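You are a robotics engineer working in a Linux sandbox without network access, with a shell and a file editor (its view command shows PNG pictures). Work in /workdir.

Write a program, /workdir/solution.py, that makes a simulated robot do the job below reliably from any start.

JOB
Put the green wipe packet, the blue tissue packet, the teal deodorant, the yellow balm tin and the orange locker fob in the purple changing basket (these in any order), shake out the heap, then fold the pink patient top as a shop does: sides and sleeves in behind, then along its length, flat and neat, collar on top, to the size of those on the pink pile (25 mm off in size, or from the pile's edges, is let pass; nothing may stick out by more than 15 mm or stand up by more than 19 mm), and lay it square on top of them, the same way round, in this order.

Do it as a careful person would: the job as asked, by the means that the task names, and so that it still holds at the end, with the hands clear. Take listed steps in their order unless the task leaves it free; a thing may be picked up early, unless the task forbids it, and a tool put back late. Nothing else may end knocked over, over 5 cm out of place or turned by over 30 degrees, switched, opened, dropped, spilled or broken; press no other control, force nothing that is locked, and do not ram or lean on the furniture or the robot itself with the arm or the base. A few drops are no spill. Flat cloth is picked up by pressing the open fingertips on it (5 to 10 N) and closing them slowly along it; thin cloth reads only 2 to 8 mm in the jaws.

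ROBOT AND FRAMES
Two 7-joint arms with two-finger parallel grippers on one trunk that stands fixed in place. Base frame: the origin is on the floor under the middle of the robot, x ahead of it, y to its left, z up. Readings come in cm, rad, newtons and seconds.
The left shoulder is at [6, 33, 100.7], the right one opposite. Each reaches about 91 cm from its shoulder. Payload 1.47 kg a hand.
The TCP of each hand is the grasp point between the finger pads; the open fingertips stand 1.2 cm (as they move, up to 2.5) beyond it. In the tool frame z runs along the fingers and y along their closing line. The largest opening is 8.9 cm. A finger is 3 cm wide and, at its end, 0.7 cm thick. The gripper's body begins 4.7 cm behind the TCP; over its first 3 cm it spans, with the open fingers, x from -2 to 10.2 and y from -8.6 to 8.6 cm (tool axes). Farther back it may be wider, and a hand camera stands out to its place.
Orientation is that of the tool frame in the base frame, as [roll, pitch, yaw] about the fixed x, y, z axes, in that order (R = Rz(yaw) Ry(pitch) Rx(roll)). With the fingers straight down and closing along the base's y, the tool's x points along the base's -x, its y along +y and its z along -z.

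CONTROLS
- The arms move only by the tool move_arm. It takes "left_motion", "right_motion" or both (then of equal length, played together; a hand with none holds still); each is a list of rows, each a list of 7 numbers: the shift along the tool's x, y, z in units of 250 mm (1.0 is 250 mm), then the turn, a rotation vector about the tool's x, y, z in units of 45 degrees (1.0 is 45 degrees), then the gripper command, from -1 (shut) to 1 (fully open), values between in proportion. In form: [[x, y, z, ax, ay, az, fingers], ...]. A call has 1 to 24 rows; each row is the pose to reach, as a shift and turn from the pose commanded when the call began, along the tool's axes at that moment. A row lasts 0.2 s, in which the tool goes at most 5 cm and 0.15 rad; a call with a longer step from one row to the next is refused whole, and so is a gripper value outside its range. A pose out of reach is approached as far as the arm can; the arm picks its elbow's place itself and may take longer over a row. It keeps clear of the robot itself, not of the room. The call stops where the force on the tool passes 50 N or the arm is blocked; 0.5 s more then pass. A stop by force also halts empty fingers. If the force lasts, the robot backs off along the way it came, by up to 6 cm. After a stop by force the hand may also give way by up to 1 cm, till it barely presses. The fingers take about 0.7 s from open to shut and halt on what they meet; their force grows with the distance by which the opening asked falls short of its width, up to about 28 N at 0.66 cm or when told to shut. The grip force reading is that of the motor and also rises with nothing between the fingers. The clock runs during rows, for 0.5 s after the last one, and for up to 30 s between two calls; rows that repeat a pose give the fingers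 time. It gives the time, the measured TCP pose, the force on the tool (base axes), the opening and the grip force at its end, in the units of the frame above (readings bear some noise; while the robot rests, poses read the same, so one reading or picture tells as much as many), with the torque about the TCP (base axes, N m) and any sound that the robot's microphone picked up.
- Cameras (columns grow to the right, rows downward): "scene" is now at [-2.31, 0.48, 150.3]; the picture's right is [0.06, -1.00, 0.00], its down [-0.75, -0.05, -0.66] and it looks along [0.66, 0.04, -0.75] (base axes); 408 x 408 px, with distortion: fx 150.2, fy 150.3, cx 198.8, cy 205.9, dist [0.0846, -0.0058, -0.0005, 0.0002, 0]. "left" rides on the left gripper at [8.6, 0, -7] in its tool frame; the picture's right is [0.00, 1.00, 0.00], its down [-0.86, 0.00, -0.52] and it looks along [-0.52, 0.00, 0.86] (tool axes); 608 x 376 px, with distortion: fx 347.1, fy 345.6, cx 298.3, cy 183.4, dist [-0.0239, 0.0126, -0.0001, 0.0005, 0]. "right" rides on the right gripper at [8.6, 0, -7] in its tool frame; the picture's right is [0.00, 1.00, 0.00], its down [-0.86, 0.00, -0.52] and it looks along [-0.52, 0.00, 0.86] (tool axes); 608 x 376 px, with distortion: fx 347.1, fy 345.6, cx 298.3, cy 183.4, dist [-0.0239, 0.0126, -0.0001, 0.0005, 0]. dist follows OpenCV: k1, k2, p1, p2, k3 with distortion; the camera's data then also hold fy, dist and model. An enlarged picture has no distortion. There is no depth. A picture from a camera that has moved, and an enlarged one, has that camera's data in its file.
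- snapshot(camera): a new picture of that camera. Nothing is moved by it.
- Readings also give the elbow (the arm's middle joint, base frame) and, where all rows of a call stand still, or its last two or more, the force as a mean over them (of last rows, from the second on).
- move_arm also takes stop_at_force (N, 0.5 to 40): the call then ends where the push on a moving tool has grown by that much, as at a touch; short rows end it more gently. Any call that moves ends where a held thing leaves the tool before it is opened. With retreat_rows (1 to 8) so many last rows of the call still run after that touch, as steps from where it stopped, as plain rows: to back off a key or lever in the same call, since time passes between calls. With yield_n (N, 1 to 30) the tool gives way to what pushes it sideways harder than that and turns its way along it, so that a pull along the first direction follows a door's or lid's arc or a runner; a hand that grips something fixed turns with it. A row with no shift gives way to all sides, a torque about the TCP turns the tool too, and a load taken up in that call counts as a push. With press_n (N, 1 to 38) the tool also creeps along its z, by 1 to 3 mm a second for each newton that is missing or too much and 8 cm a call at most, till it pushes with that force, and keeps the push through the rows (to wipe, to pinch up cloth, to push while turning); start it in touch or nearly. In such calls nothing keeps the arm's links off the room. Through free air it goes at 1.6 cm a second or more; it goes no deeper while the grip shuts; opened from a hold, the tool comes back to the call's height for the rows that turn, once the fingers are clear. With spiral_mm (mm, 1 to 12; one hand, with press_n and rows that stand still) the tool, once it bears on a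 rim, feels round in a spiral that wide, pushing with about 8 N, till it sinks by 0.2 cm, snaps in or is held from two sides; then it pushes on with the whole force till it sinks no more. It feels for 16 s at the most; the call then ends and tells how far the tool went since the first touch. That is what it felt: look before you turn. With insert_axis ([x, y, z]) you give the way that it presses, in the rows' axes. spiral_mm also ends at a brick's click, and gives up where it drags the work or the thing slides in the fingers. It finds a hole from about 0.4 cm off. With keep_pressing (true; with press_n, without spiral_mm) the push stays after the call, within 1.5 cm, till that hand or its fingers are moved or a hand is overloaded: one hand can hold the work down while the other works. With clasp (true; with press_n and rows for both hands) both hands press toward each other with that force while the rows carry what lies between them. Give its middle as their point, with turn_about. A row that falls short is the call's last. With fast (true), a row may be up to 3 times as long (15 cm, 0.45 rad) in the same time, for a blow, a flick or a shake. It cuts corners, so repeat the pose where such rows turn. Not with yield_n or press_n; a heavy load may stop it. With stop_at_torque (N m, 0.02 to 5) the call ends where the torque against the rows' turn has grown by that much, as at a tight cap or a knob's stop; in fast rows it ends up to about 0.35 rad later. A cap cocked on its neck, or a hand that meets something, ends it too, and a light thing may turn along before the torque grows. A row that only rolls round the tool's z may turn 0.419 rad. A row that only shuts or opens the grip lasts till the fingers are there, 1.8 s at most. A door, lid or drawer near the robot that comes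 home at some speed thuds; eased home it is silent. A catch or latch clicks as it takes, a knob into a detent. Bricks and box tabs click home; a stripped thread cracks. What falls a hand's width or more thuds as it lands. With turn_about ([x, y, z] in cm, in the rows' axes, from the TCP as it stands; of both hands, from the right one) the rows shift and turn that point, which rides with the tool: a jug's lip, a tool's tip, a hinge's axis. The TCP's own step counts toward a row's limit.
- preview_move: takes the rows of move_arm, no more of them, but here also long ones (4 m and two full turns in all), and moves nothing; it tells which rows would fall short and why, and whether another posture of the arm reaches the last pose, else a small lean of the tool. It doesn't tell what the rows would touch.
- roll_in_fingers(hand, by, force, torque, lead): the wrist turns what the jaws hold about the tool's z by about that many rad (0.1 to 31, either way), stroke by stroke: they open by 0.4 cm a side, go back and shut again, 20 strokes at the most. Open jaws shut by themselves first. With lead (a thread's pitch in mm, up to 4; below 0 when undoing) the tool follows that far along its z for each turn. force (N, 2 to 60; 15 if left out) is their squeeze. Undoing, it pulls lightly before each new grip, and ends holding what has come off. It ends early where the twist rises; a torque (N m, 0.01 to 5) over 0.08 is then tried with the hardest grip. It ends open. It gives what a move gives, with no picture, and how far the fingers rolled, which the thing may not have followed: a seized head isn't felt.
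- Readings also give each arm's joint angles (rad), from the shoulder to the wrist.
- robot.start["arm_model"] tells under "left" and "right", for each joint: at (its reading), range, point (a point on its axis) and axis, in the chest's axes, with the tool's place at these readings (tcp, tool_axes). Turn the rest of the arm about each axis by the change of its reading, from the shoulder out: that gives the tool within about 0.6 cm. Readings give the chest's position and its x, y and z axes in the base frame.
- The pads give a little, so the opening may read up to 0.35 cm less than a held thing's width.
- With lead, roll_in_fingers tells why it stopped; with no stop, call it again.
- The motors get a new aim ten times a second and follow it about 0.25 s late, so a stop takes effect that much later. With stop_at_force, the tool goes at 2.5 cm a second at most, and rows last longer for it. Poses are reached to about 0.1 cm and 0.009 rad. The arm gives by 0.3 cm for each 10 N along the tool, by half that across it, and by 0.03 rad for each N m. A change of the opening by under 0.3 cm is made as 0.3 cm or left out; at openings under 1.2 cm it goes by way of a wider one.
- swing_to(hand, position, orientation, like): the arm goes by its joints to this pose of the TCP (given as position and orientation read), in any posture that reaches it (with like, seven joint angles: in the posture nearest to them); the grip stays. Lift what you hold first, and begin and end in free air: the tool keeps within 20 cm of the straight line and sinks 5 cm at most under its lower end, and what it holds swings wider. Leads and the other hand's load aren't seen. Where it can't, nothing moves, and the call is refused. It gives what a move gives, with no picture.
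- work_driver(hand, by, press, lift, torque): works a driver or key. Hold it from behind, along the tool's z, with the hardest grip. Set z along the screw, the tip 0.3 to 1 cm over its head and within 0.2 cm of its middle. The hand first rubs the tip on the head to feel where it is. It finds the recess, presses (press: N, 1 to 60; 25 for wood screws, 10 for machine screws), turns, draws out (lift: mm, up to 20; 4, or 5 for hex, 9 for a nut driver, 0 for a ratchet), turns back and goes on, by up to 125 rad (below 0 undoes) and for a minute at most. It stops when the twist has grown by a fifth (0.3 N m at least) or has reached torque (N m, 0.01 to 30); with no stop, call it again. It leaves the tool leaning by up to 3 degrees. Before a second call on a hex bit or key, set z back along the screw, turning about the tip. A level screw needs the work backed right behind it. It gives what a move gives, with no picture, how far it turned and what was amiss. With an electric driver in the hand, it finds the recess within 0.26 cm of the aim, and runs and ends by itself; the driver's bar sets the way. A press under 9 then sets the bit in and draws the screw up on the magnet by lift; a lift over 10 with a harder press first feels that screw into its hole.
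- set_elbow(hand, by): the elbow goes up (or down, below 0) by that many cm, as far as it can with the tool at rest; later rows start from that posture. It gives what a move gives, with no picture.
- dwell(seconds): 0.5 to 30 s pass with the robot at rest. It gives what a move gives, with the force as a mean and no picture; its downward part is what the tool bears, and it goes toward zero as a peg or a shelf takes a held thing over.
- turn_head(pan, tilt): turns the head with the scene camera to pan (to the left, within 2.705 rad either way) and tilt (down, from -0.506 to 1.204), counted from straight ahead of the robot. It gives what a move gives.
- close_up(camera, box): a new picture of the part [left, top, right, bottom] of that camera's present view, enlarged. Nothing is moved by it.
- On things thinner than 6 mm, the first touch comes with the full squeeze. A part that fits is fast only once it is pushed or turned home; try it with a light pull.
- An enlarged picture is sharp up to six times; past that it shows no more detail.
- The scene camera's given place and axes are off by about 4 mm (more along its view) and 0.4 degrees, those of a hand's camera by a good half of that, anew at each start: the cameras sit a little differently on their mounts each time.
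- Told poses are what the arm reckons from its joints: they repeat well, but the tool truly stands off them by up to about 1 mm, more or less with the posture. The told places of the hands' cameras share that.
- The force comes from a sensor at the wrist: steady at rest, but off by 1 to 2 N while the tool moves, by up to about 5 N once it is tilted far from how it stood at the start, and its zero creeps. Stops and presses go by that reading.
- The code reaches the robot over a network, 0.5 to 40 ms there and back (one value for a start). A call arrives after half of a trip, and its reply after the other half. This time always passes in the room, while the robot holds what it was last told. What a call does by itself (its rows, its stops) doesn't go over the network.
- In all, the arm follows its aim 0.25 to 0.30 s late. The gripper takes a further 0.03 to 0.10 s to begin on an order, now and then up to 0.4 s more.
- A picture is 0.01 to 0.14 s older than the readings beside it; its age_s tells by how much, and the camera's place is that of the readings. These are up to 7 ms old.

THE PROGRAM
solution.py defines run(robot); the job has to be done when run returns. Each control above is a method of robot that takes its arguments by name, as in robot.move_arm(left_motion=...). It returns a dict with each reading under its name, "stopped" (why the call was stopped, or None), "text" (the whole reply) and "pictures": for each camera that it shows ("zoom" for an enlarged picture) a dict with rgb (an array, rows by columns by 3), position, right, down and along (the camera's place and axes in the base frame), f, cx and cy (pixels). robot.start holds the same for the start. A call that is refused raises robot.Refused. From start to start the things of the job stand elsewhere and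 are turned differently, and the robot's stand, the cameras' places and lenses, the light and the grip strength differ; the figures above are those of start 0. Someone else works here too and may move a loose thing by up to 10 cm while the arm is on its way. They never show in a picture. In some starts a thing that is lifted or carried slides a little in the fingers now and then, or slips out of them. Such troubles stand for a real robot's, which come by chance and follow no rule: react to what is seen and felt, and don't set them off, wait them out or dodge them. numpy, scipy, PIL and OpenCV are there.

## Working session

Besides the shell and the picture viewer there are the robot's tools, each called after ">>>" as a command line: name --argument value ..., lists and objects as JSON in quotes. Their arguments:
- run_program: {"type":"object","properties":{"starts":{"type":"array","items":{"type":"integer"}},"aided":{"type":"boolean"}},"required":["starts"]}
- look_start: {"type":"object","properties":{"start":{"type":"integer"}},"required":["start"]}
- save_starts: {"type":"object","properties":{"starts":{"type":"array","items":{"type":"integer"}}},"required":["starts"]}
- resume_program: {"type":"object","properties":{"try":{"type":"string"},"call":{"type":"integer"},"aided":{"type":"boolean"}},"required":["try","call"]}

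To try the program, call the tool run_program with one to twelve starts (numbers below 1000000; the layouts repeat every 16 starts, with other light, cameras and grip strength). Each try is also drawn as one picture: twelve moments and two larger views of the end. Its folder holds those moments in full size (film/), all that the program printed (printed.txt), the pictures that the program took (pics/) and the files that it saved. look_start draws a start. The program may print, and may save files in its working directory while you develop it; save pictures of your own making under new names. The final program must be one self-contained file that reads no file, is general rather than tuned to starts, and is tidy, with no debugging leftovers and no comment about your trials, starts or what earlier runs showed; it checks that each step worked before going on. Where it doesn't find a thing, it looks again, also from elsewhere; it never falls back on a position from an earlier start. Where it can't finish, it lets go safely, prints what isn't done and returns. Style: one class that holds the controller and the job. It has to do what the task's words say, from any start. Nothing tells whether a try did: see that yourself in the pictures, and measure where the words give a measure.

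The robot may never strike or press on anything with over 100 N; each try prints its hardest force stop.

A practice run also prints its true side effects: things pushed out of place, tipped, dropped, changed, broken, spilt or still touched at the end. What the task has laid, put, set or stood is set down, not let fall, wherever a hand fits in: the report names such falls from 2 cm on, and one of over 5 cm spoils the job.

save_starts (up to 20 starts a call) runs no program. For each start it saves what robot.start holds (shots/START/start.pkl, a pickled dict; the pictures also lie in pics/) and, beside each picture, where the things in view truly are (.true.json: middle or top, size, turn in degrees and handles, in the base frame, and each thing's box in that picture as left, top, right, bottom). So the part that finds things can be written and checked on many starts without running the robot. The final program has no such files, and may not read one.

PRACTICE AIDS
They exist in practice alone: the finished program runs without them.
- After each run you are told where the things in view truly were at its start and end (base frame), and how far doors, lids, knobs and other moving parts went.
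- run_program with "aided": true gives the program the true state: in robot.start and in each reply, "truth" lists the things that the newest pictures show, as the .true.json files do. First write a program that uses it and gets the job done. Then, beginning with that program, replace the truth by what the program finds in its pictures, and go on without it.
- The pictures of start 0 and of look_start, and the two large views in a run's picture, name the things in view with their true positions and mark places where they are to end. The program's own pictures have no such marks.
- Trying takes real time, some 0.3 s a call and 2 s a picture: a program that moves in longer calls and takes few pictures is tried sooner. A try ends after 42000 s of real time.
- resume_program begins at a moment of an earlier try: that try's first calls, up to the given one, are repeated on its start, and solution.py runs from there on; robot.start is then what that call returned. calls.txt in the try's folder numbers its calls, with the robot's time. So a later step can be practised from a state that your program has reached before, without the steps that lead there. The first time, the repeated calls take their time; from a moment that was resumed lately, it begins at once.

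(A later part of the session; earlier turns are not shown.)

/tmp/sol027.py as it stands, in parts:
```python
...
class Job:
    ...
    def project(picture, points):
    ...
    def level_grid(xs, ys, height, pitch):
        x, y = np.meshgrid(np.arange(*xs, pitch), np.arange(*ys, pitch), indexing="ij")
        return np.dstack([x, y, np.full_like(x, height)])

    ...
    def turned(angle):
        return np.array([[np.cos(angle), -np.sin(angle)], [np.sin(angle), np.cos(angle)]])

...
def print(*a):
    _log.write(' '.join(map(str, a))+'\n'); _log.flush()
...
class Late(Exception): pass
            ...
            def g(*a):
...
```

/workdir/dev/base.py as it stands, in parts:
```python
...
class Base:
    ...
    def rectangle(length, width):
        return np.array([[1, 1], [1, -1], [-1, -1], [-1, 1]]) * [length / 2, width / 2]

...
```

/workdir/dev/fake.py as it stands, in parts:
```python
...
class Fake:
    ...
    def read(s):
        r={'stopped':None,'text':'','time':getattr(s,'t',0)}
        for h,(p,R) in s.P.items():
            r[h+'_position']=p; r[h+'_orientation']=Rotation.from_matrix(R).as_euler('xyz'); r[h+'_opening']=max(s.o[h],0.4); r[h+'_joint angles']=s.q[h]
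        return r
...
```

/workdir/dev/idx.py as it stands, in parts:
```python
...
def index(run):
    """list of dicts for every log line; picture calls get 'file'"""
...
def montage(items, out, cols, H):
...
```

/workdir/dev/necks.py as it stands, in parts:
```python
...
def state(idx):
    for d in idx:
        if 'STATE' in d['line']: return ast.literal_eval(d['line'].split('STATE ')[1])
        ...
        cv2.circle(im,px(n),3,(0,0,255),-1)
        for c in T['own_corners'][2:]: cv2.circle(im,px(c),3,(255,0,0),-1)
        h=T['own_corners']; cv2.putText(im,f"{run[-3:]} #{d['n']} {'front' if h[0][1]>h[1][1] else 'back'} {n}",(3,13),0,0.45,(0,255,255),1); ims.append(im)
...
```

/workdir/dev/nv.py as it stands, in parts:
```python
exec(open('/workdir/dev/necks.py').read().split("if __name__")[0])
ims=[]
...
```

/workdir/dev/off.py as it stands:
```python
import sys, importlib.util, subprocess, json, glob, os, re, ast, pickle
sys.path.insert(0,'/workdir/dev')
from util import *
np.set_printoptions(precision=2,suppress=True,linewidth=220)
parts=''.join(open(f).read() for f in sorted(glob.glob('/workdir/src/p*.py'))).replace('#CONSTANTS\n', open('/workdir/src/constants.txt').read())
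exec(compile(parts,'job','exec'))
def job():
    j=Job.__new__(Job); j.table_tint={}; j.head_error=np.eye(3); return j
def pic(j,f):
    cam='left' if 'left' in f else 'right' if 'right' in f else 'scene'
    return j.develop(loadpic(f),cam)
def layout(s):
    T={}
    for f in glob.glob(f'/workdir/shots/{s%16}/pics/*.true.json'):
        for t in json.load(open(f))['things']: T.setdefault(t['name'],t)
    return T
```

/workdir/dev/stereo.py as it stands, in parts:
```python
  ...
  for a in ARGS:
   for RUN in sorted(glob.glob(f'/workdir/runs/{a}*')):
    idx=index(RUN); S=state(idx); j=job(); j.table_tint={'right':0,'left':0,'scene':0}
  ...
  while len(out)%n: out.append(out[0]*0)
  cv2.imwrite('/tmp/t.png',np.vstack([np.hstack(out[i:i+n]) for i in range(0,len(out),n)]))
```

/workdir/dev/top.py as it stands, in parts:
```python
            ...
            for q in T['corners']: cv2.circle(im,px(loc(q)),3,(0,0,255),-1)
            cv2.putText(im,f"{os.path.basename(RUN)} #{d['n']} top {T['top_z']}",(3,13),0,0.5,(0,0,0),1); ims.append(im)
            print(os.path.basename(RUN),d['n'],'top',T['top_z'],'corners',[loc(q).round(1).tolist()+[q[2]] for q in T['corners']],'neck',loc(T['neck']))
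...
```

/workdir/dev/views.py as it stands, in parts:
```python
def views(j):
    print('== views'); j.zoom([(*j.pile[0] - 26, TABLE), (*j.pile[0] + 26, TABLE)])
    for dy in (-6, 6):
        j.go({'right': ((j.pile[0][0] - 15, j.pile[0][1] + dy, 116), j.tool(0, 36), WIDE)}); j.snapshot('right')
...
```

View /tmp/m.png

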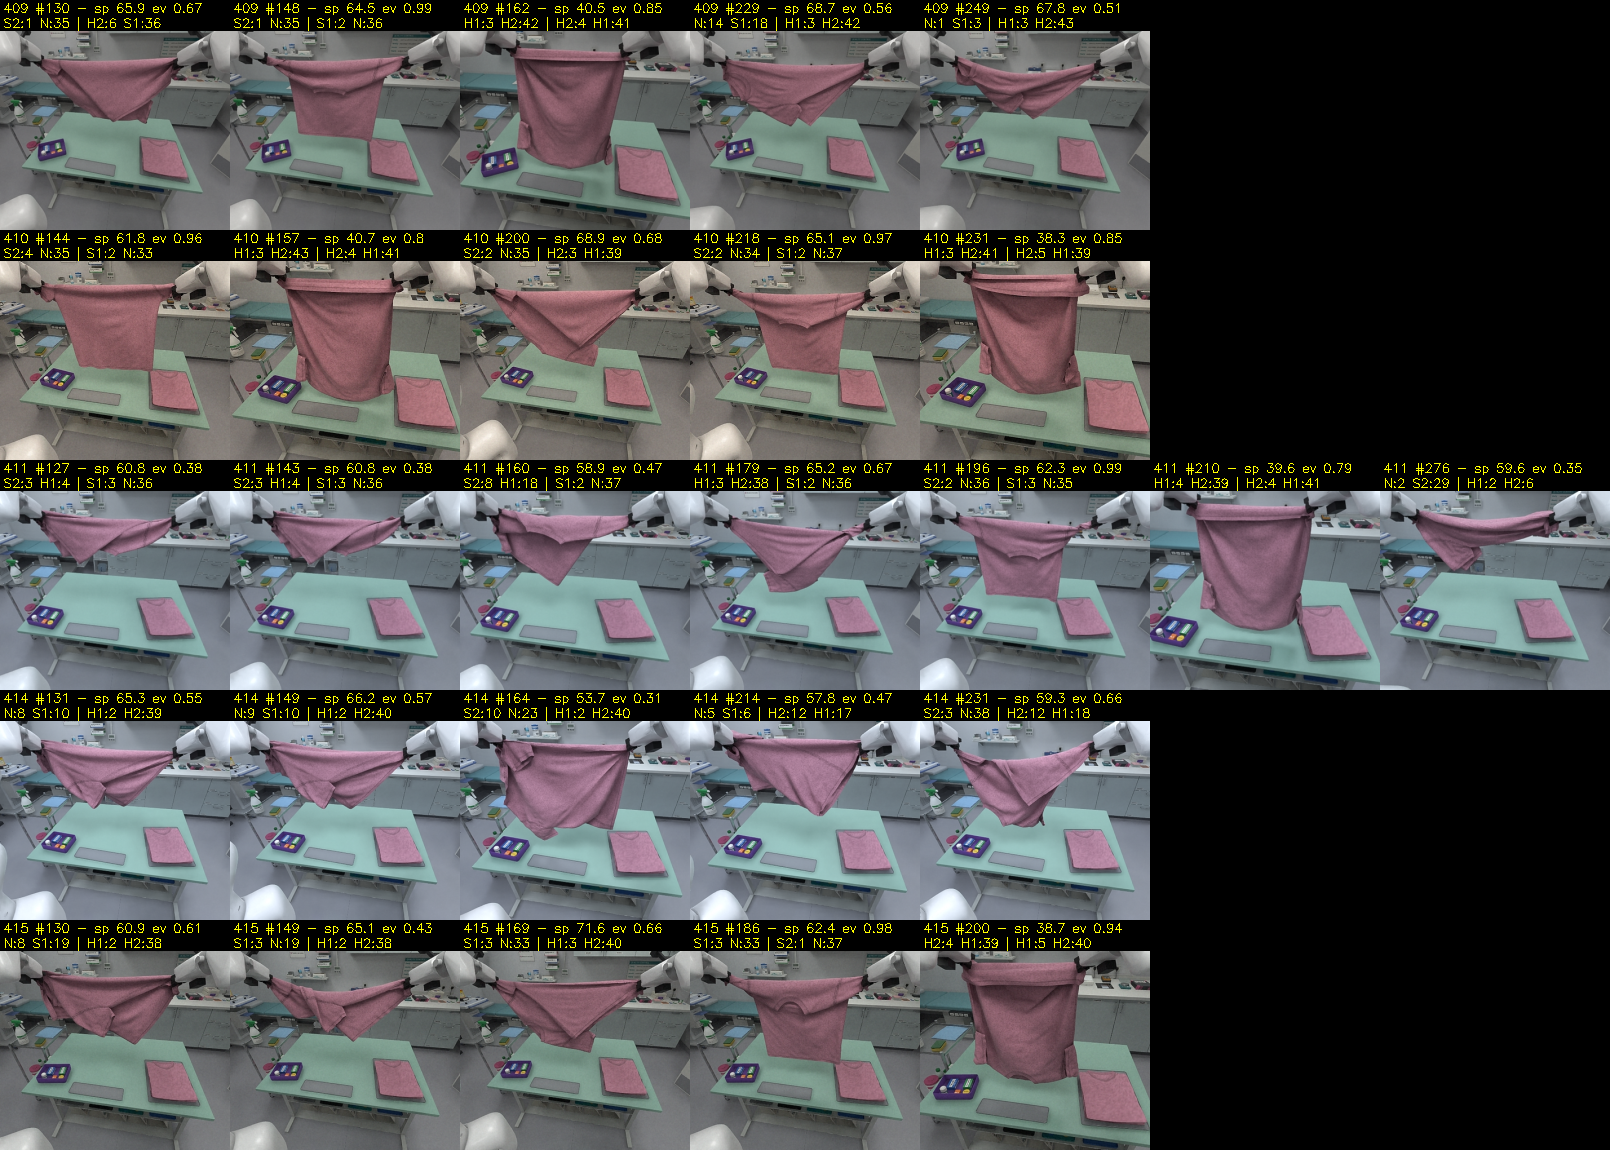

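```bash
cd /workdir/dev; cat > top2.py <<'E'
# usage: top2.py RUN... : first right-hand picture of each view pair, rectified in the pile's frame
import sys; ARGS=sys.argv[1:]; __name__='x'
exec(open('/workdir/dev/necks.py').read())
ims=[]
for a in ARGS:
  for RUN in sorted(glob.glob(f'/workdir/runs/{a}*')):
    idx=index(RUN); S=state(idx); j=job(); j.table_tint={'right':0,'left':0,'scene':0}
    if not S: continue
    c,ang=np.array(S['pile'][0]),S['pile'][1]
    for i,v in list(enumerate(e for e in range(len(idx)) if idx[e]['line'].startswith('== views')))[:2]:
            d=[e for e in idx[v:] if 'file' in e and '_right' in e['file']][0]
            p=pic(j,d['file']); g=j.level_grid((-25,25),(-21,21),79.2,0.1); g=np.dstack([g[...,:2]@j.turned(ang).T+c,g[...,2]])
            im=np.ascontiguousarray(cv2.remap(cv2.imread(d['file']),j.project(p,g).astype(np.float32),None,cv2.INTER_LINEAR)[::-1,::-1])
            px=lambda q:(int((21-q[1])*10),int((25-q[0])*10))
            for m,col in((0,(0,255,0)),(2.5,(0,255,255))): cv2.rectangle(im,px((18.6+m,14.3+m)),px((-18.6-m,-14.3-m)),col,1)
            T=d.get('truth'); loc=lambda q:(np.array(q[:2])-c)@j.turned(ang)
            if T:
              for q in T['own_corners'][:2]: cv2.circle(im,px(loc(q)),3,(255,0,0),-1)
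              for q in T['own_corners'][2:]: cv2.circle(im,px(loc(q)),3,(255,255,0),-1)
              for q in T['corners']: cv2.circle(im,px(loc(q)),3,(0,0,255),-1)
              cv2.putText(im,f"{os.path.basename(RUN)} #{d['n']} top {T['top_z']}",(3,13),0,0.5,(0,0,0),1)
              print(os.path.basename(RUN),d['n'],'top',T['top_z'],'corners',[loc(q).round(1).tolist()+[q[2]] for q in T['corners']],'neck',loc(T['neck']))
            ims.append(im)
n=min(4,len(ims))
while len(ims)%n: ims.append(ims[0]*0)
cv2.imwrite('/tmp/t.png',np.vstack([np.hstack(ims[i:i+n]) for i in range(0,len(ims),n)]))
E
python3 top2.py 027_start400 027_start402 027_start410 027_start415; python3 - <<'E'
import json,glob,numpy as np,sys
sys.path.insert(0,'/workdir/dev')
from idx import *
for s in (400,402,410,415):
    for l in open(f'/workdir/runs/027_start{s}/log.txt'):
        if 'STATE' in l: S=ast.literal_eval(l.split('STATE ')[1]); break
    T=[t for f in glob.glob(f'/workdir/shots/{s%16}/pics/*.true.json') for t in json.load(open(f))['things'] if 'folded' in t['name']]
    print(s,np.round(S['pile'][0],1),round(np.degrees(S['pile'][1]),1),[{k:v for k,v in t.items() if k not in('box',)} for t in T[:3]][-1:])
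E
```

```text
027_start400 239 top 83.1 corners [[-17.3, 13.7, 82.1], [-17.5, -12.8, 78.9], [15.6, -13.3, 80.1], [15.0, 13.8, 78.6]] neck [16.56 -2.  ]
027_start400 248 top 82.2 corners [[-18.1, 14.0, 79.9], [-19.0, -12.6, 80.6], [15.5, -13.3, 80.1], [14.8, 14.0, 78.7]] neck [16.56 -1.9 ]
027_start402 212 top 82.8 corners [[15.3, 12.8, 79.1], [-17.2, 13.6, 80.5], [-18.3, -11.9, 81.4], [15.0, -14.5, 78.4]] neck [16.83 -1.22]
027_start402 221 top 81.7 corners [[15.3, 12.9, 79.1], [-17.5, 13.3, 79.6], [-18.4, -12.7, 79.7], [15.0, -14.6, 78.4]] neck [16.83 -1.22]
027_start410 285 top 84.5 corners [[-18.4, 13.0, 81.2], [-17.4, -12.3, 82.0], [12.3, -14.4, 78.3], [11.0, 12.2, 80.0]] neck [13.57 -1.77]
027_start410 294 top 82.8 corners [[9.7, 13.3, 79.9], [-21.3, 12.8, 77.8], [-19.6, -14.6, 79.4], [12.2, -14.4, 78.8]] neck [13.27 -1.56]
027_start415 273 top 83.9 corners [[13.7, 13.8, 80.3], [-18.6, 13.4, 81.3], [-20.0, -12.6, 79.5], [12.9, -13.3, 79.5]] neck [14.84  0.97]
027_start415 282 top 82.1 corners [[13.7, 13.8, 80.4], [-20.0, 13.1, 79.7], [-20.9, -12.8, 77.8], [12.7, -13.5, 79.5]] neck [14.83  0.87]
400 [ 74.3 -31.6] -1.4 []
402 [ 69.9 -24.8] 1.9 [{'name': 'folded pink top', 'centre': [70.3, -24.7, 77.3], 'size': [28.6, 37.2, 2.0], 'yaw': -88.0, 'tilt': 0, 'foot_top_z': [76.4, 78.3]}]
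410 [ 74.  -21.4] 1.1 []
415 [ 73.2 -23.5] 3.8 []
```

View /tmp/t.png

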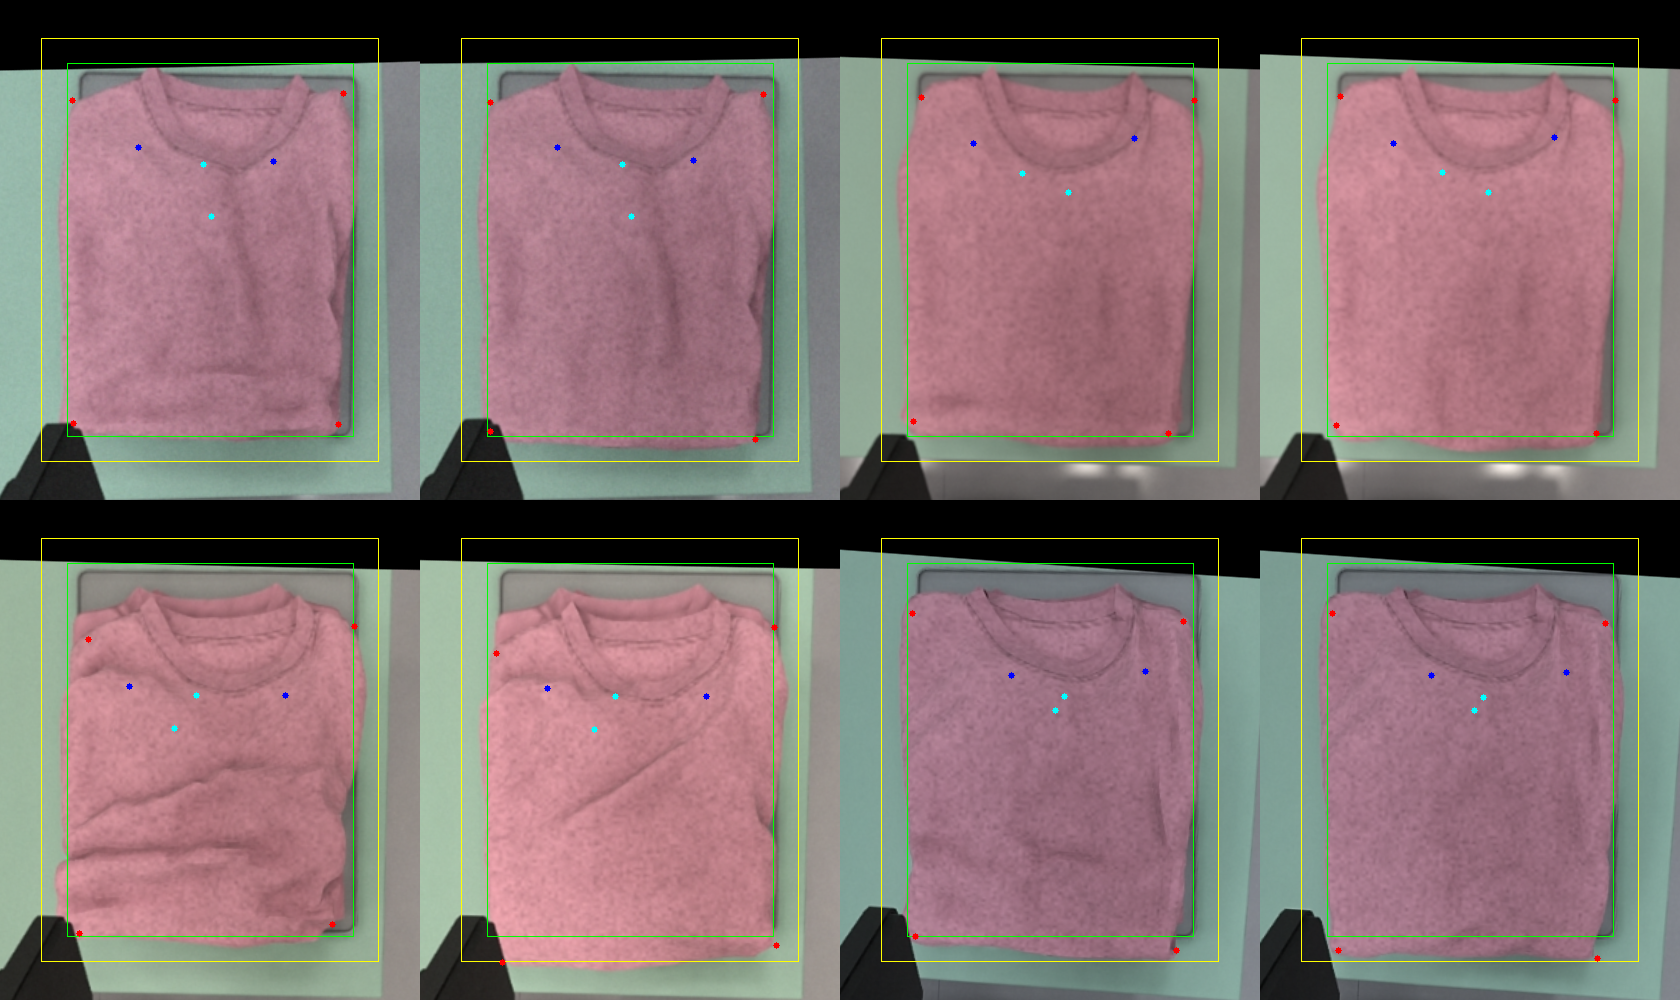

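```bash
cd /workdir/dev; cat > pv.py <<'E'
import sys; sys.path.insert(0,'/workdir/dev')
from idx import *
items=[]
for a in sys.argv[1:]:
    run='/workdir/runs/%s_start%s'%tuple(a.split(':')); idx=index(run)
    k=[i for i,d in enumerate(idx) if d['line'].startswith('== take_crease')][-1]
    S=ast.literal_eval(idx[k]['line'].split('STATE ')[1]); c,an=np.array(S['pile'][0]),S['pile'][1]; R=np.array([[np.cos(an),-np.sin(an)],[np.sin(an),np.cos(an)]])
    loc=lambda q:np.r_[(np.array(q[:2])-c)@R,q[2]-78.3].round(1).tolist()
    print(a); n=0
    for d in idx[k:]:
        if d['line'].startswith('== views'): break
        if 'file' in d: items.append((d['file'],a+' #%d'%d['n'])); n+=1
        if 'truth' in d: T=d['truth']; print('   #',d['n'],'neck',loc(T['neck']),'H',[loc(q) for q in T['own_corners'][:2]],'top',round(T['top_z']-78.3,1))
        if 'l' in d and 'r' in d: print('   #',d['n'],re.search(r'late \S+',d['line'])[0],loc(d['l']),loc(d['r']),d['lo'],d['ro'],re.findall(r'j \[(.*?)\]',d['line']))
montage(items,'/tmp/m.png',4,400)
E
python3 pv.py 027:400 027:402 027:410 027:415
```

```text
027:400
   # 222 neck [-11.3, 56.8, -4.1] H [[-19.0, -9.1, -1.3], [-7.4, -8.3, 0.2]] top 1.9
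   # 223 neck [-11.2, 56.7, -4.1] H [[-18.7, -8.9, -1.3], [-7.4, -7.8, 0.2]] top 2.0
   # 223 late 0.2 [-18.8, 21.1, -1.0] [-4.4, 21.8, -0.9] 7.43 7.49 [' 0.4  0.8  0.4  1.7 -1.4  0.7  1.8', ' 0.3  0.8  0.1  1.4 -0.2  0.7  0.5']
   # 224 neck [-11.0, 53.9, -4.1] H [[-18.7, -6.5, -2.3], [-7.5, -5.0, 0.2]] top 2.5
   # 224 late 2.7 [-18.6, 20.9, -1.1] [-4.4, 21.8, -1.2] 0.76 0.68 [' 0.4  0.8  0.4  1.7 -1.4  0.7  1.8', ' 0.3  0.8  0.1  1.4 -0.2  0.7  0.5']
   # 225 neck [-11.0, 53.9, -4.1] H [[-18.8, -6.4, -2.3], [-7.5, -5.0, 0.2]] top 2.4
   # 225 late -0.0 [-18.7, 21.1, -0.2] [-4.6, 21.7, -0.4] 0.76 0.65 [' 0.4  0.8  0.4  1.7 -1.4  0.7  1.8', ' 0.3  0.8  0.1  1.5 -0.2  0.7  0.5']
   # 226 neck [-15.2, 39.2, -0.7] H [[-25.4, 40.7, 4.0], [-15.0, 35.1, 4.1]] top 35.5
   # 226 late 0.9 [-24.1, 42.8, 35.3] [-12.4, 34.2, 35.4] 0.76 0.65 [' 0.3 -0.4  0.1  2.2  0.2  0.7 -0.3', ' 0.6  0.5  0.   0.9 -0.1  1.4  1.2']
   # 227 neck [-15.2, 39.1, -0.7] H [[-25.4, 40.7, 4.0], [-15.0, 35.0, 4.1]] top 35.5
   # 228 neck [-11.5, -1.9, 4.6] H [[-15.0, 8.1, 9.0], [-14.8, -5.4, 9.0]] top 40.6
   # 228 late 0.9 [-14.8, 7.6, 40.1] [-14.8, -7.1, 40.6] 0.72 0.59 [' 0.6  0.7  0.3  0.8 -0.   0.9 -1. ', ' 0.3 -0.  -0.3  1.6 -0.2  1.3  1.6']
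   # 229 neck [-11.5, -1.9, 4.6] H [[-15.0, 8.1, 9.0], [-14.8, -5.4, 9.0]] top 40.6
   # 230 neck [16.7, -2.0, 0.2] H [[10.2, 7.2, 0.2], [8.9, -6.4, 0.7]] top 18.8
   # 230 late 1.3 [-6.0, 7.7, 18.2] [-5.8, -7.0, 18.8] 0.68 0.59 [' 0.5  1.   0.4  0.8 -0.1  0.6 -1.1', ' 0.2  0.3 -0.3  1.8 -0.2  0.7  1.7']
   # 231 neck [16.7, -2.0, 0.2] H [[10.2, 7.2, 0.2], [8.9, -6.4, 0.7]] top 18.8
   # 232 neck [16.6, -2.0, 0.2] H [[10.1, 7.2, 0.2], [8.9, -6.4, 0.7]] top 4.5
   # 232 late 0.1 [-16.4, 7.8, 4.0] [-16.4, -7.0, 4.2] 0.68 0.65 [' 0.5  0.9  0.4  1.5 -0.   0.1 -1. ', ' 0.3  0.3 -0.4  2.3 -0.4  0.2  2. ']
   # 233 neck [16.6, -2.0, 0.2] H [[10.1, 7.2, 0.2], [8.9, -6.4, 0.7]] top 4.5
   # 234 neck [16.6, -2.0, 0.2] H [[10.2, 7.2, 0.2], [8.9, -6.4, 0.7]] top 4.8
   # 234 late 1.1 [-17.4, 10.1, 8.6] [-17.8, -6.2, 9.7] 3.01 3.04 [' 0.4  0.8  0.4  1.6  0.1  0.2 -1.1', ' 0.4  0.1 -0.4  2.4 -0.4  0.4  2. ']
   # 235 neck [16.6, -2.0, 0.2] H [[10.2, 7.2, 0.2], [8.9, -6.4, 0.7]] top 4.8
   # 235 late 0.4 [-24.3, 76.9, 25.5] [-22.2, -3.1, 25.1] 5.99 6.05 ['-0.2 -0.1 -0.   2.  -0.   1.1  0. ', ' 0.6 -0.2 -0.6  2.1 -0.2  1.1  0.1']
   # 236 neck [16.6, -2.0, 0.2] H [[10.2, 7.2, 0.2], [8.9, -6.4, 0.7]] top 4.8
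027:402
   # 195 neck [-3.8, 56.8, -4.1] H [[-8.3, -7.0, 0.2], [-2.0, -3.9, 1.8]] top 4.5
   # 196 neck [-3.8, 56.7, -4.1] H [[-8.1, -6.6, 0.2], [-1.5, -2.9, 1.8]] top 4.4
   # 196 late 0.8 [-12.5, 21.8, -1.4] [3.0, 21.1, -0.8] 7.49 7.49 [' 0.3  0.7  0.4  1.9 -1.5  0.6  1.9', ' 0.4  1.   0.1  1.1 -0.2  0.8  0.6']
   # 197 neck [-3.8, 54.0, -4.1] H [[-8.2, -4.6, 0.2], [-1.0, -0.4, 1.7]] top 4.3
   # 197 late 2.9 [-12.3, 21.7, -1.0] [2.9, 21.2, -1.2] 0.77 0.73 [' 0.3  0.7  0.4  1.9 -1.5  0.6  1.9', ' 0.4  1.   0.1  1.2 -0.2  0.8  0.6']
   # 198 neck [-3.7, 53.9, -4.1] H [[-8.2, -4.5, 0.2], [-1.1, -0.3, 1.7]] top 4.3
   # 198 late 0.8 [-12.4, 21.8, 0.0] [2.8, 21.2, -0.5] 0.73 0.66 [' 0.3  0.7  0.4  1.9 -1.4  0.6  1.8', ' 0.4  1.   0.1  1.2 -0.2  0.8  0.6']
   # 199 neck [-7.6, 40.8, -0.1] H [[-16.0, 42.6, 3.7], [-4.6, 35.6, 4.5]] top 35.7
   # 199 late 0.3 [-16.7, 43.9, 35.3] [-4.3, 33.8, 35.1] 0.66 0.66 [' 0.4 -0.4 -0.1  2.2  0.2  0.8 -0.5', ' 0.6  0.6  0.   0.8 -0.1  1.2  1.3']
   # 200 neck [-7.6, 40.8, -0.1] H [[-16.0, 42.6, 3.7], [-4.6, 35.6, 4.5]] top 35.7
   # 201 neck [-11.0, -0.9, 5.3] H [[-14.7, 7.1, 8.8], [-13.9, -6.8, 9.9]] top 40.9
   # 201 late -0.0 [-14.8, 8.2, 40.3] [-14.7, -7.4, 40.8] 0.66 0.63 [' 0.7  0.3  0.1  1.3  0.2  0.9 -1. ', ' 0.4 -0.2 -0.2  1.7 -0.3  1.3  1.8']
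   # 202 neck [-11.0, -0.9, 5.3] H [[-14.7, 7.1, 8.8], [-13.9, -6.8, 9.9]] top 40.9
   # 203 neck [17.1, -1.3, 0.2] H [[10.6, 7.6, 0.4], [11.3, -8.4, 0.2]] top 18.8
   # 203 late 0.5 [-5.9, 8.4, 18.1] [-5.9, -7.5, 18.7] 0.66 0.63 [' 0.5  0.6  0.2  1.4  0.4  0.5 -1.3', ' 0.3  0.2 -0.3  1.9 -0.3  0.7  1.8']
   # 204 neck [17.1, -1.3, 0.2] H [[10.6, 7.6, 0.4], [11.3, -8.4, 0.2]] top 18.8
   # 205 neck [16.8, -1.2, 0.2] H [[10.6, 7.7, 0.4], [11.2, -8.4, 0.4]] top 4.6
   # 205 late 0.1 [-16.1, 8.4, 4.1] [-16.6, -7.5, 4.2] 0.73 0.66 [' 0.5  0.7  0.4  1.9  0.5 -0.1 -1.5', ' 0.4  0.1 -0.4  2.5 -0.7  0.3  2.2']
   # 206 neck [16.8, -1.2, 0.2] H [[10.6, 7.7, 0.4], [11.2, -8.4, 0.4]] top 4.6
   # 207 neck [16.8, -1.2, 0.2] H [[10.6, 7.7, 0.4], [11.2, -8.4, 0.3]] top 4.5
   # 207 late 1.4 [-17.5, 10.7, 8.7] [-18.0, -6.7, 9.7] 3.01 2.97 [' 0.4  0.5  0.4  2.   0.5  0.  -1.4', ' 0.4 -0.1 -0.3  2.5 -0.6  0.4  2.1']
   # 208 neck [16.8, -1.2, 0.2] H [[10.6, 7.7, 0.4], [11.2, -8.4, 0.3]] top 4.5
   # 208 late 0.1 [-15.6, 78.1, 25.5] [-17.9, -1.9, 25.2] 5.98 5.95 ['-0.2 -0.1 -0.2  2.  -0.   1.1  0. ', ' 0.7 -0.2 -0.6  2.1 -0.1  1.1  0.1']
   # 209 neck [16.8, -1.2, 0.2] H [[10.6, 7.7, 0.4], [11.2, -8.4, 0.3]] top 4.5
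027:410
   # 267 neck [-1.0, 57.3, -4.1] H [[-14.3, -5.8, 0.2], [-5.4, -6.7, 1.4]] top 2.9
   # 268 neck [-0.8, 57.1, -4.1] H [[-14.3, -5.6, 0.2], [-5.2, -5.9, 1.4]] top 2.9
   # 268 late 0.2 [-14.3, 23.3, -1.3] [1.5, 20.9, -1.6] 7.49 7.53 [' 0.3  0.6  0.2  1.9 -1.6  0.3  1.8', ' 0.6  1.2 -0.2  0.7  0.1  1.   0.6']
   # 269 neck [-0.9, 54.2, -4.1] H [[-14.8, -3.0, 0.2], [-5.0, -3.8, 1.4]] top 3.1
   # 269 late 2.7 [-14.1, 23.1, -1.1] [1.7, 21.1, -1.1] 1.01 1.01 [' 0.3  0.6  0.2  1.9 -1.6  0.3  1.8', ' 0.6  1.2 -0.2  0.7  0.1  1.   0.6']
   # 270 neck [-0.8, 54.1, -4.1] H [[-14.8, -3.0, 0.2], [-5.0, -3.7, 1.4]] top 2.9
   # 270 late 0.1 [-14.4, 23.3, -0.2] [1.5, 21.0, -0.5] 1.01 0.97 [' 0.3  0.6  0.2  1.9 -1.5  0.3  1.7', ' 0.6  1.2 -0.2  0.8  0.1  1.   0.6']
   # 271 neck [-7.1, 41.4, -0.1] H [[-18.3, 43.9, 4.4], [-6.5, 36.9, 3.5]] top 35.6
   # 271 late 0.4 [-18.4, 44.9, 35.2] [-6.2, 34.1, 35.0] 0.97 0.9 [' 0.2 -0.3 -0.1  2.1  0.3  0.8 -0.7', ' 0.8  0.7 -0.3  0.9  0.1  1.   1.3']
   # 272 neck [-7.1, 41.4, -0.1] H [[-18.3, 43.9, 4.4], [-6.4, 36.9, 3.5]] top 35.6
   # 273 neck [-10.0, -1.9, 5.1] H [[-14.4, 8.0, 9.4], [-13.1, -5.9, 8.7]] top 40.8
   # 273 late 0.1 [-14.5, 8.8, 40.3] [-14.9, -7.8, 40.5] 0.94 0.86 [' 0.5  0.4  0.1  1.2  0.3  0.9 -1.1', ' 0.8 -0.  -0.6  1.5 -0.3  1.3  1.8']
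   # 274 neck [-10.1, -1.9, 5.1] H [[-14.4, 8.0, 9.4], [-13.3, -6.1, 8.8]] top 40.8
   # 275 neck [-10.1, -1.9, 5.1] H [[-14.4, 8.0, 9.4], [-13.3, -6.0, 8.8]] top 40.8
   # 276 neck [13.6, -1.7, 0.2] H [[6.4, 8.1, 1.1], [5.6, -7.4, 0.2]] top 18.8
   # 276 late 1.2 [-5.6, 8.8, 18.3] [-5.8, -7.8, 18.5] 0.94 0.86 [' 0.4  0.7  0.2  1.3  0.4  0.6 -1.4', ' 0.8  0.4 -0.7  1.8 -0.1  0.8  1.8']
   # 277 neck [13.6, -1.7, 0.2] H [[6.4, 8.1, 1.1], [5.6, -7.4, 0.2]] top 18.8
   # 278 neck [13.6, -1.8, 0.2] H [[6.4, 8.1, 1.1], [5.5, -7.5, 0.2]] top 6.2
   # 278 late 0.1 [-16.2, 8.9, 4.1] [-16.4, -7.8, 4.0] 0.94 0.86 [' 0.3  0.7  0.5  1.8  0.7  0.1 -1.7', ' 0.9  0.3 -0.8  2.3 -0.3  0.3  2. ']
   # 279 neck [13.6, -1.8, 0.2] H [[6.4, 8.1, 1.1], [5.5, -7.5, 0.2]] top 6.2
   # 280 neck [13.6, -1.8, 0.2] H [[6.4, 8.1, 1.1], [5.5, -7.5, 0.2]] top 6.2
   # 280 late 1.2 [-17.4, 11.2, 8.7] [-17.9, -6.8, 9.5] 3.04 3.04 [' 0.3  0.5  0.5  1.9  0.7  0.1 -1.7', ' 1.1  0.1 -0.9  2.3 -0.4  0.5  2.1']
   # 281 neck [13.6, -1.8, 0.2] H [[6.4, 8.1, 1.1], [5.5, -7.5, 0.2]] top 6.2
   # 281 late 0.9 [-20.4, 77.8, 25.2] [-22.1, -2.2, 25.0] 6.04 6.04 ['-0.3 -0.  -0.1  1.9 -0.   1.1  0. ', ' 1.6 -0.5 -1.1  2.  -0.6  1.2  0.4']
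   # 282 neck [13.6, -1.8, 0.2] H [[6.4, 8.1, 1.1], [5.5, -7.5, 0.2]] top 6.2
027:415
   # 255 neck [-6.2, 58.4, -4.0] H [[-6.5, -4.3, 0.2], [-3.4, -8.0, 0.2]] top 2.1
   # 256 neck [-6.1, 58.3, -4.0] H [[-6.4, -4.1, 0.2], [-2.6, -6.8, 0.2]] top 2.1
   # 256 late 0.9 [-13.9, 23.1, -1.2] [1.7, 22.4, -1.8] 7.48 7.48 [' 0.4  0.6  0.3  1.9 -1.4  0.5  1.9', ' 0.4  1.1  0.1  0.9 -0.2  0.9  0.5']
   # 257 neck [-6.2, 55.4, -4.1] H [[-6.5, -2.2, 0.2], [-2.2, -4.6, 0.2]] top 2.3
   # 257 late 6.6 [-13.7, 23.0, -1.1] [1.9, 22.5, -1.2] 0.65 0.85 [' 0.4  0.6  0.3  1.9 -1.4  0.5  1.9', ' 0.4  1.1  0.1  0.9 -0.2  0.9  0.5']
   # 258 neck [-6.2, 55.4, -4.1] H [[-6.5, -2.2, 0.2], [-2.2, -4.6, 0.2]] top 2.3
   # 258 late 0.1 [-13.9, 23.0, -0.1] [1.7, 22.4, -0.3] 0.65 0.82 [' 0.4  0.6  0.3  1.9 -1.4  0.5  1.8', ' 0.4  1.1  0.1  0.9 -0.2  0.9  0.5']
   # 259 neck [-8.1, 43.7, -0.3] H [[-14.1, 41.2, 4.8], [-4.6, 35.6, 4.0]] top 35.8
   # 259 late 0.9 [-16.9, 45.7, 35.3] [-5.2, 34.7, 35.4] 0.65 0.75 [' 0.4 -0.4 -0.2  2.2  0.2  0.8 -0.5', ' 0.6  0.6  0.   0.9 -0.1  1.1  1.3']
   # 260 neck [-8.1, 43.7, -0.3] H [[-14.1, 41.2, 4.8], [-4.6, 35.6, 4.0]] top 35.8
   # 261 neck [-10.2, 0.7, 4.9] H [[-15.2, 3.5, 9.8], [-13.8, -8.1, 9.3]] top 41.2
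   # 261 late 0.8 [-14.6, 8.3, 40.3] [-14.7, -7.8, 40.9] 0.65 0.75 [' 0.7  0.4  0.1  1.2  0.3  0.9 -1. ', ' 0.4 -0.1 -0.2  1.6 -0.2  1.3  1.7']
   # 262 neck [-10.2, 0.7, 4.9] H [[-15.2, 3.5, 9.8], [-13.8, -8.1, 9.3]] top 41.2
   # 263 neck [14.8, 1.0, 0.2] H [[7.4, 3.9, 1.0], [7.8, -9.6, 1.0]] top 19.2
   # 263 late 1.3 [-5.7, 8.4, 18.4] [-5.8, -7.7, 18.8] 0.65 0.75 [' 0.5  0.7  0.1  1.3  0.4  0.5 -1.3', ' 0.3  0.3 -0.3  1.8 -0.2  0.7  1.8']
   # 264 neck [14.8, 1.0, 0.2] H [[7.4, 3.9, 1.0], [7.8, -9.6, 1.0]] top 19.2
   # 265 neck [14.8, 1.0, 0.2] H [[7.4, 3.9, 1.0], [7.8, -9.6, 1.0]] top 5.9
   # 265 late 0.0 [-16.3, 8.5, 4.0] [-16.4, -7.7, 4.2] 0.65 0.75 [' 0.5  0.7  0.4  1.8  0.6  0.  -1.6', ' 0.4  0.2 -0.4  2.4 -0.5  0.3  2.1']
   # 266 neck [14.8, 1.0, 0.2] H [[7.4, 3.9, 1.0], [7.8, -9.6, 1.0]] top 5.9
   # 267 neck [14.8, 1.0, 0.2] H [[7.4, 3.9, 1.0], [7.8, -9.6, 1.0]] top 5.6
   # 267 late 1.5 [-17.5, 10.8, 8.7] [-17.8, -6.9, 9.8] 3.03 2.96 [' 0.5  0.5  0.4  1.9  0.6  0.1 -1.5', ' 0.4  0.  -0.3  2.4 -0.5  0.4  2. ']
   # 268 neck [14.8, 1.0, 0.2] H [[7.4, 3.9, 1.0], [7.8, -9.6, 1.0]] top 5.6
   # 268 late 0.8 [-15.8, 78.5, 25.4] [-21.2, -1.3, 25.2] 6.05 5.95 ['-0.1 -0.  -0.3  1.9 -0.   1.1  0. ', ' 0.7 -0.2 -0.5  2.1 -0.1  1.1  0.1']
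   # 269 neck [14.8, 1.0, 0.2] H [[7.4, 3.9, 1.0], [7.8, -9.6, 1.0]] top 5.6
   # 270 neck [14.8, 1.0, 0.2] H [[7.4, 3.9, 1.0], [7.8, -9.6, 1.0]] top 5.6
```

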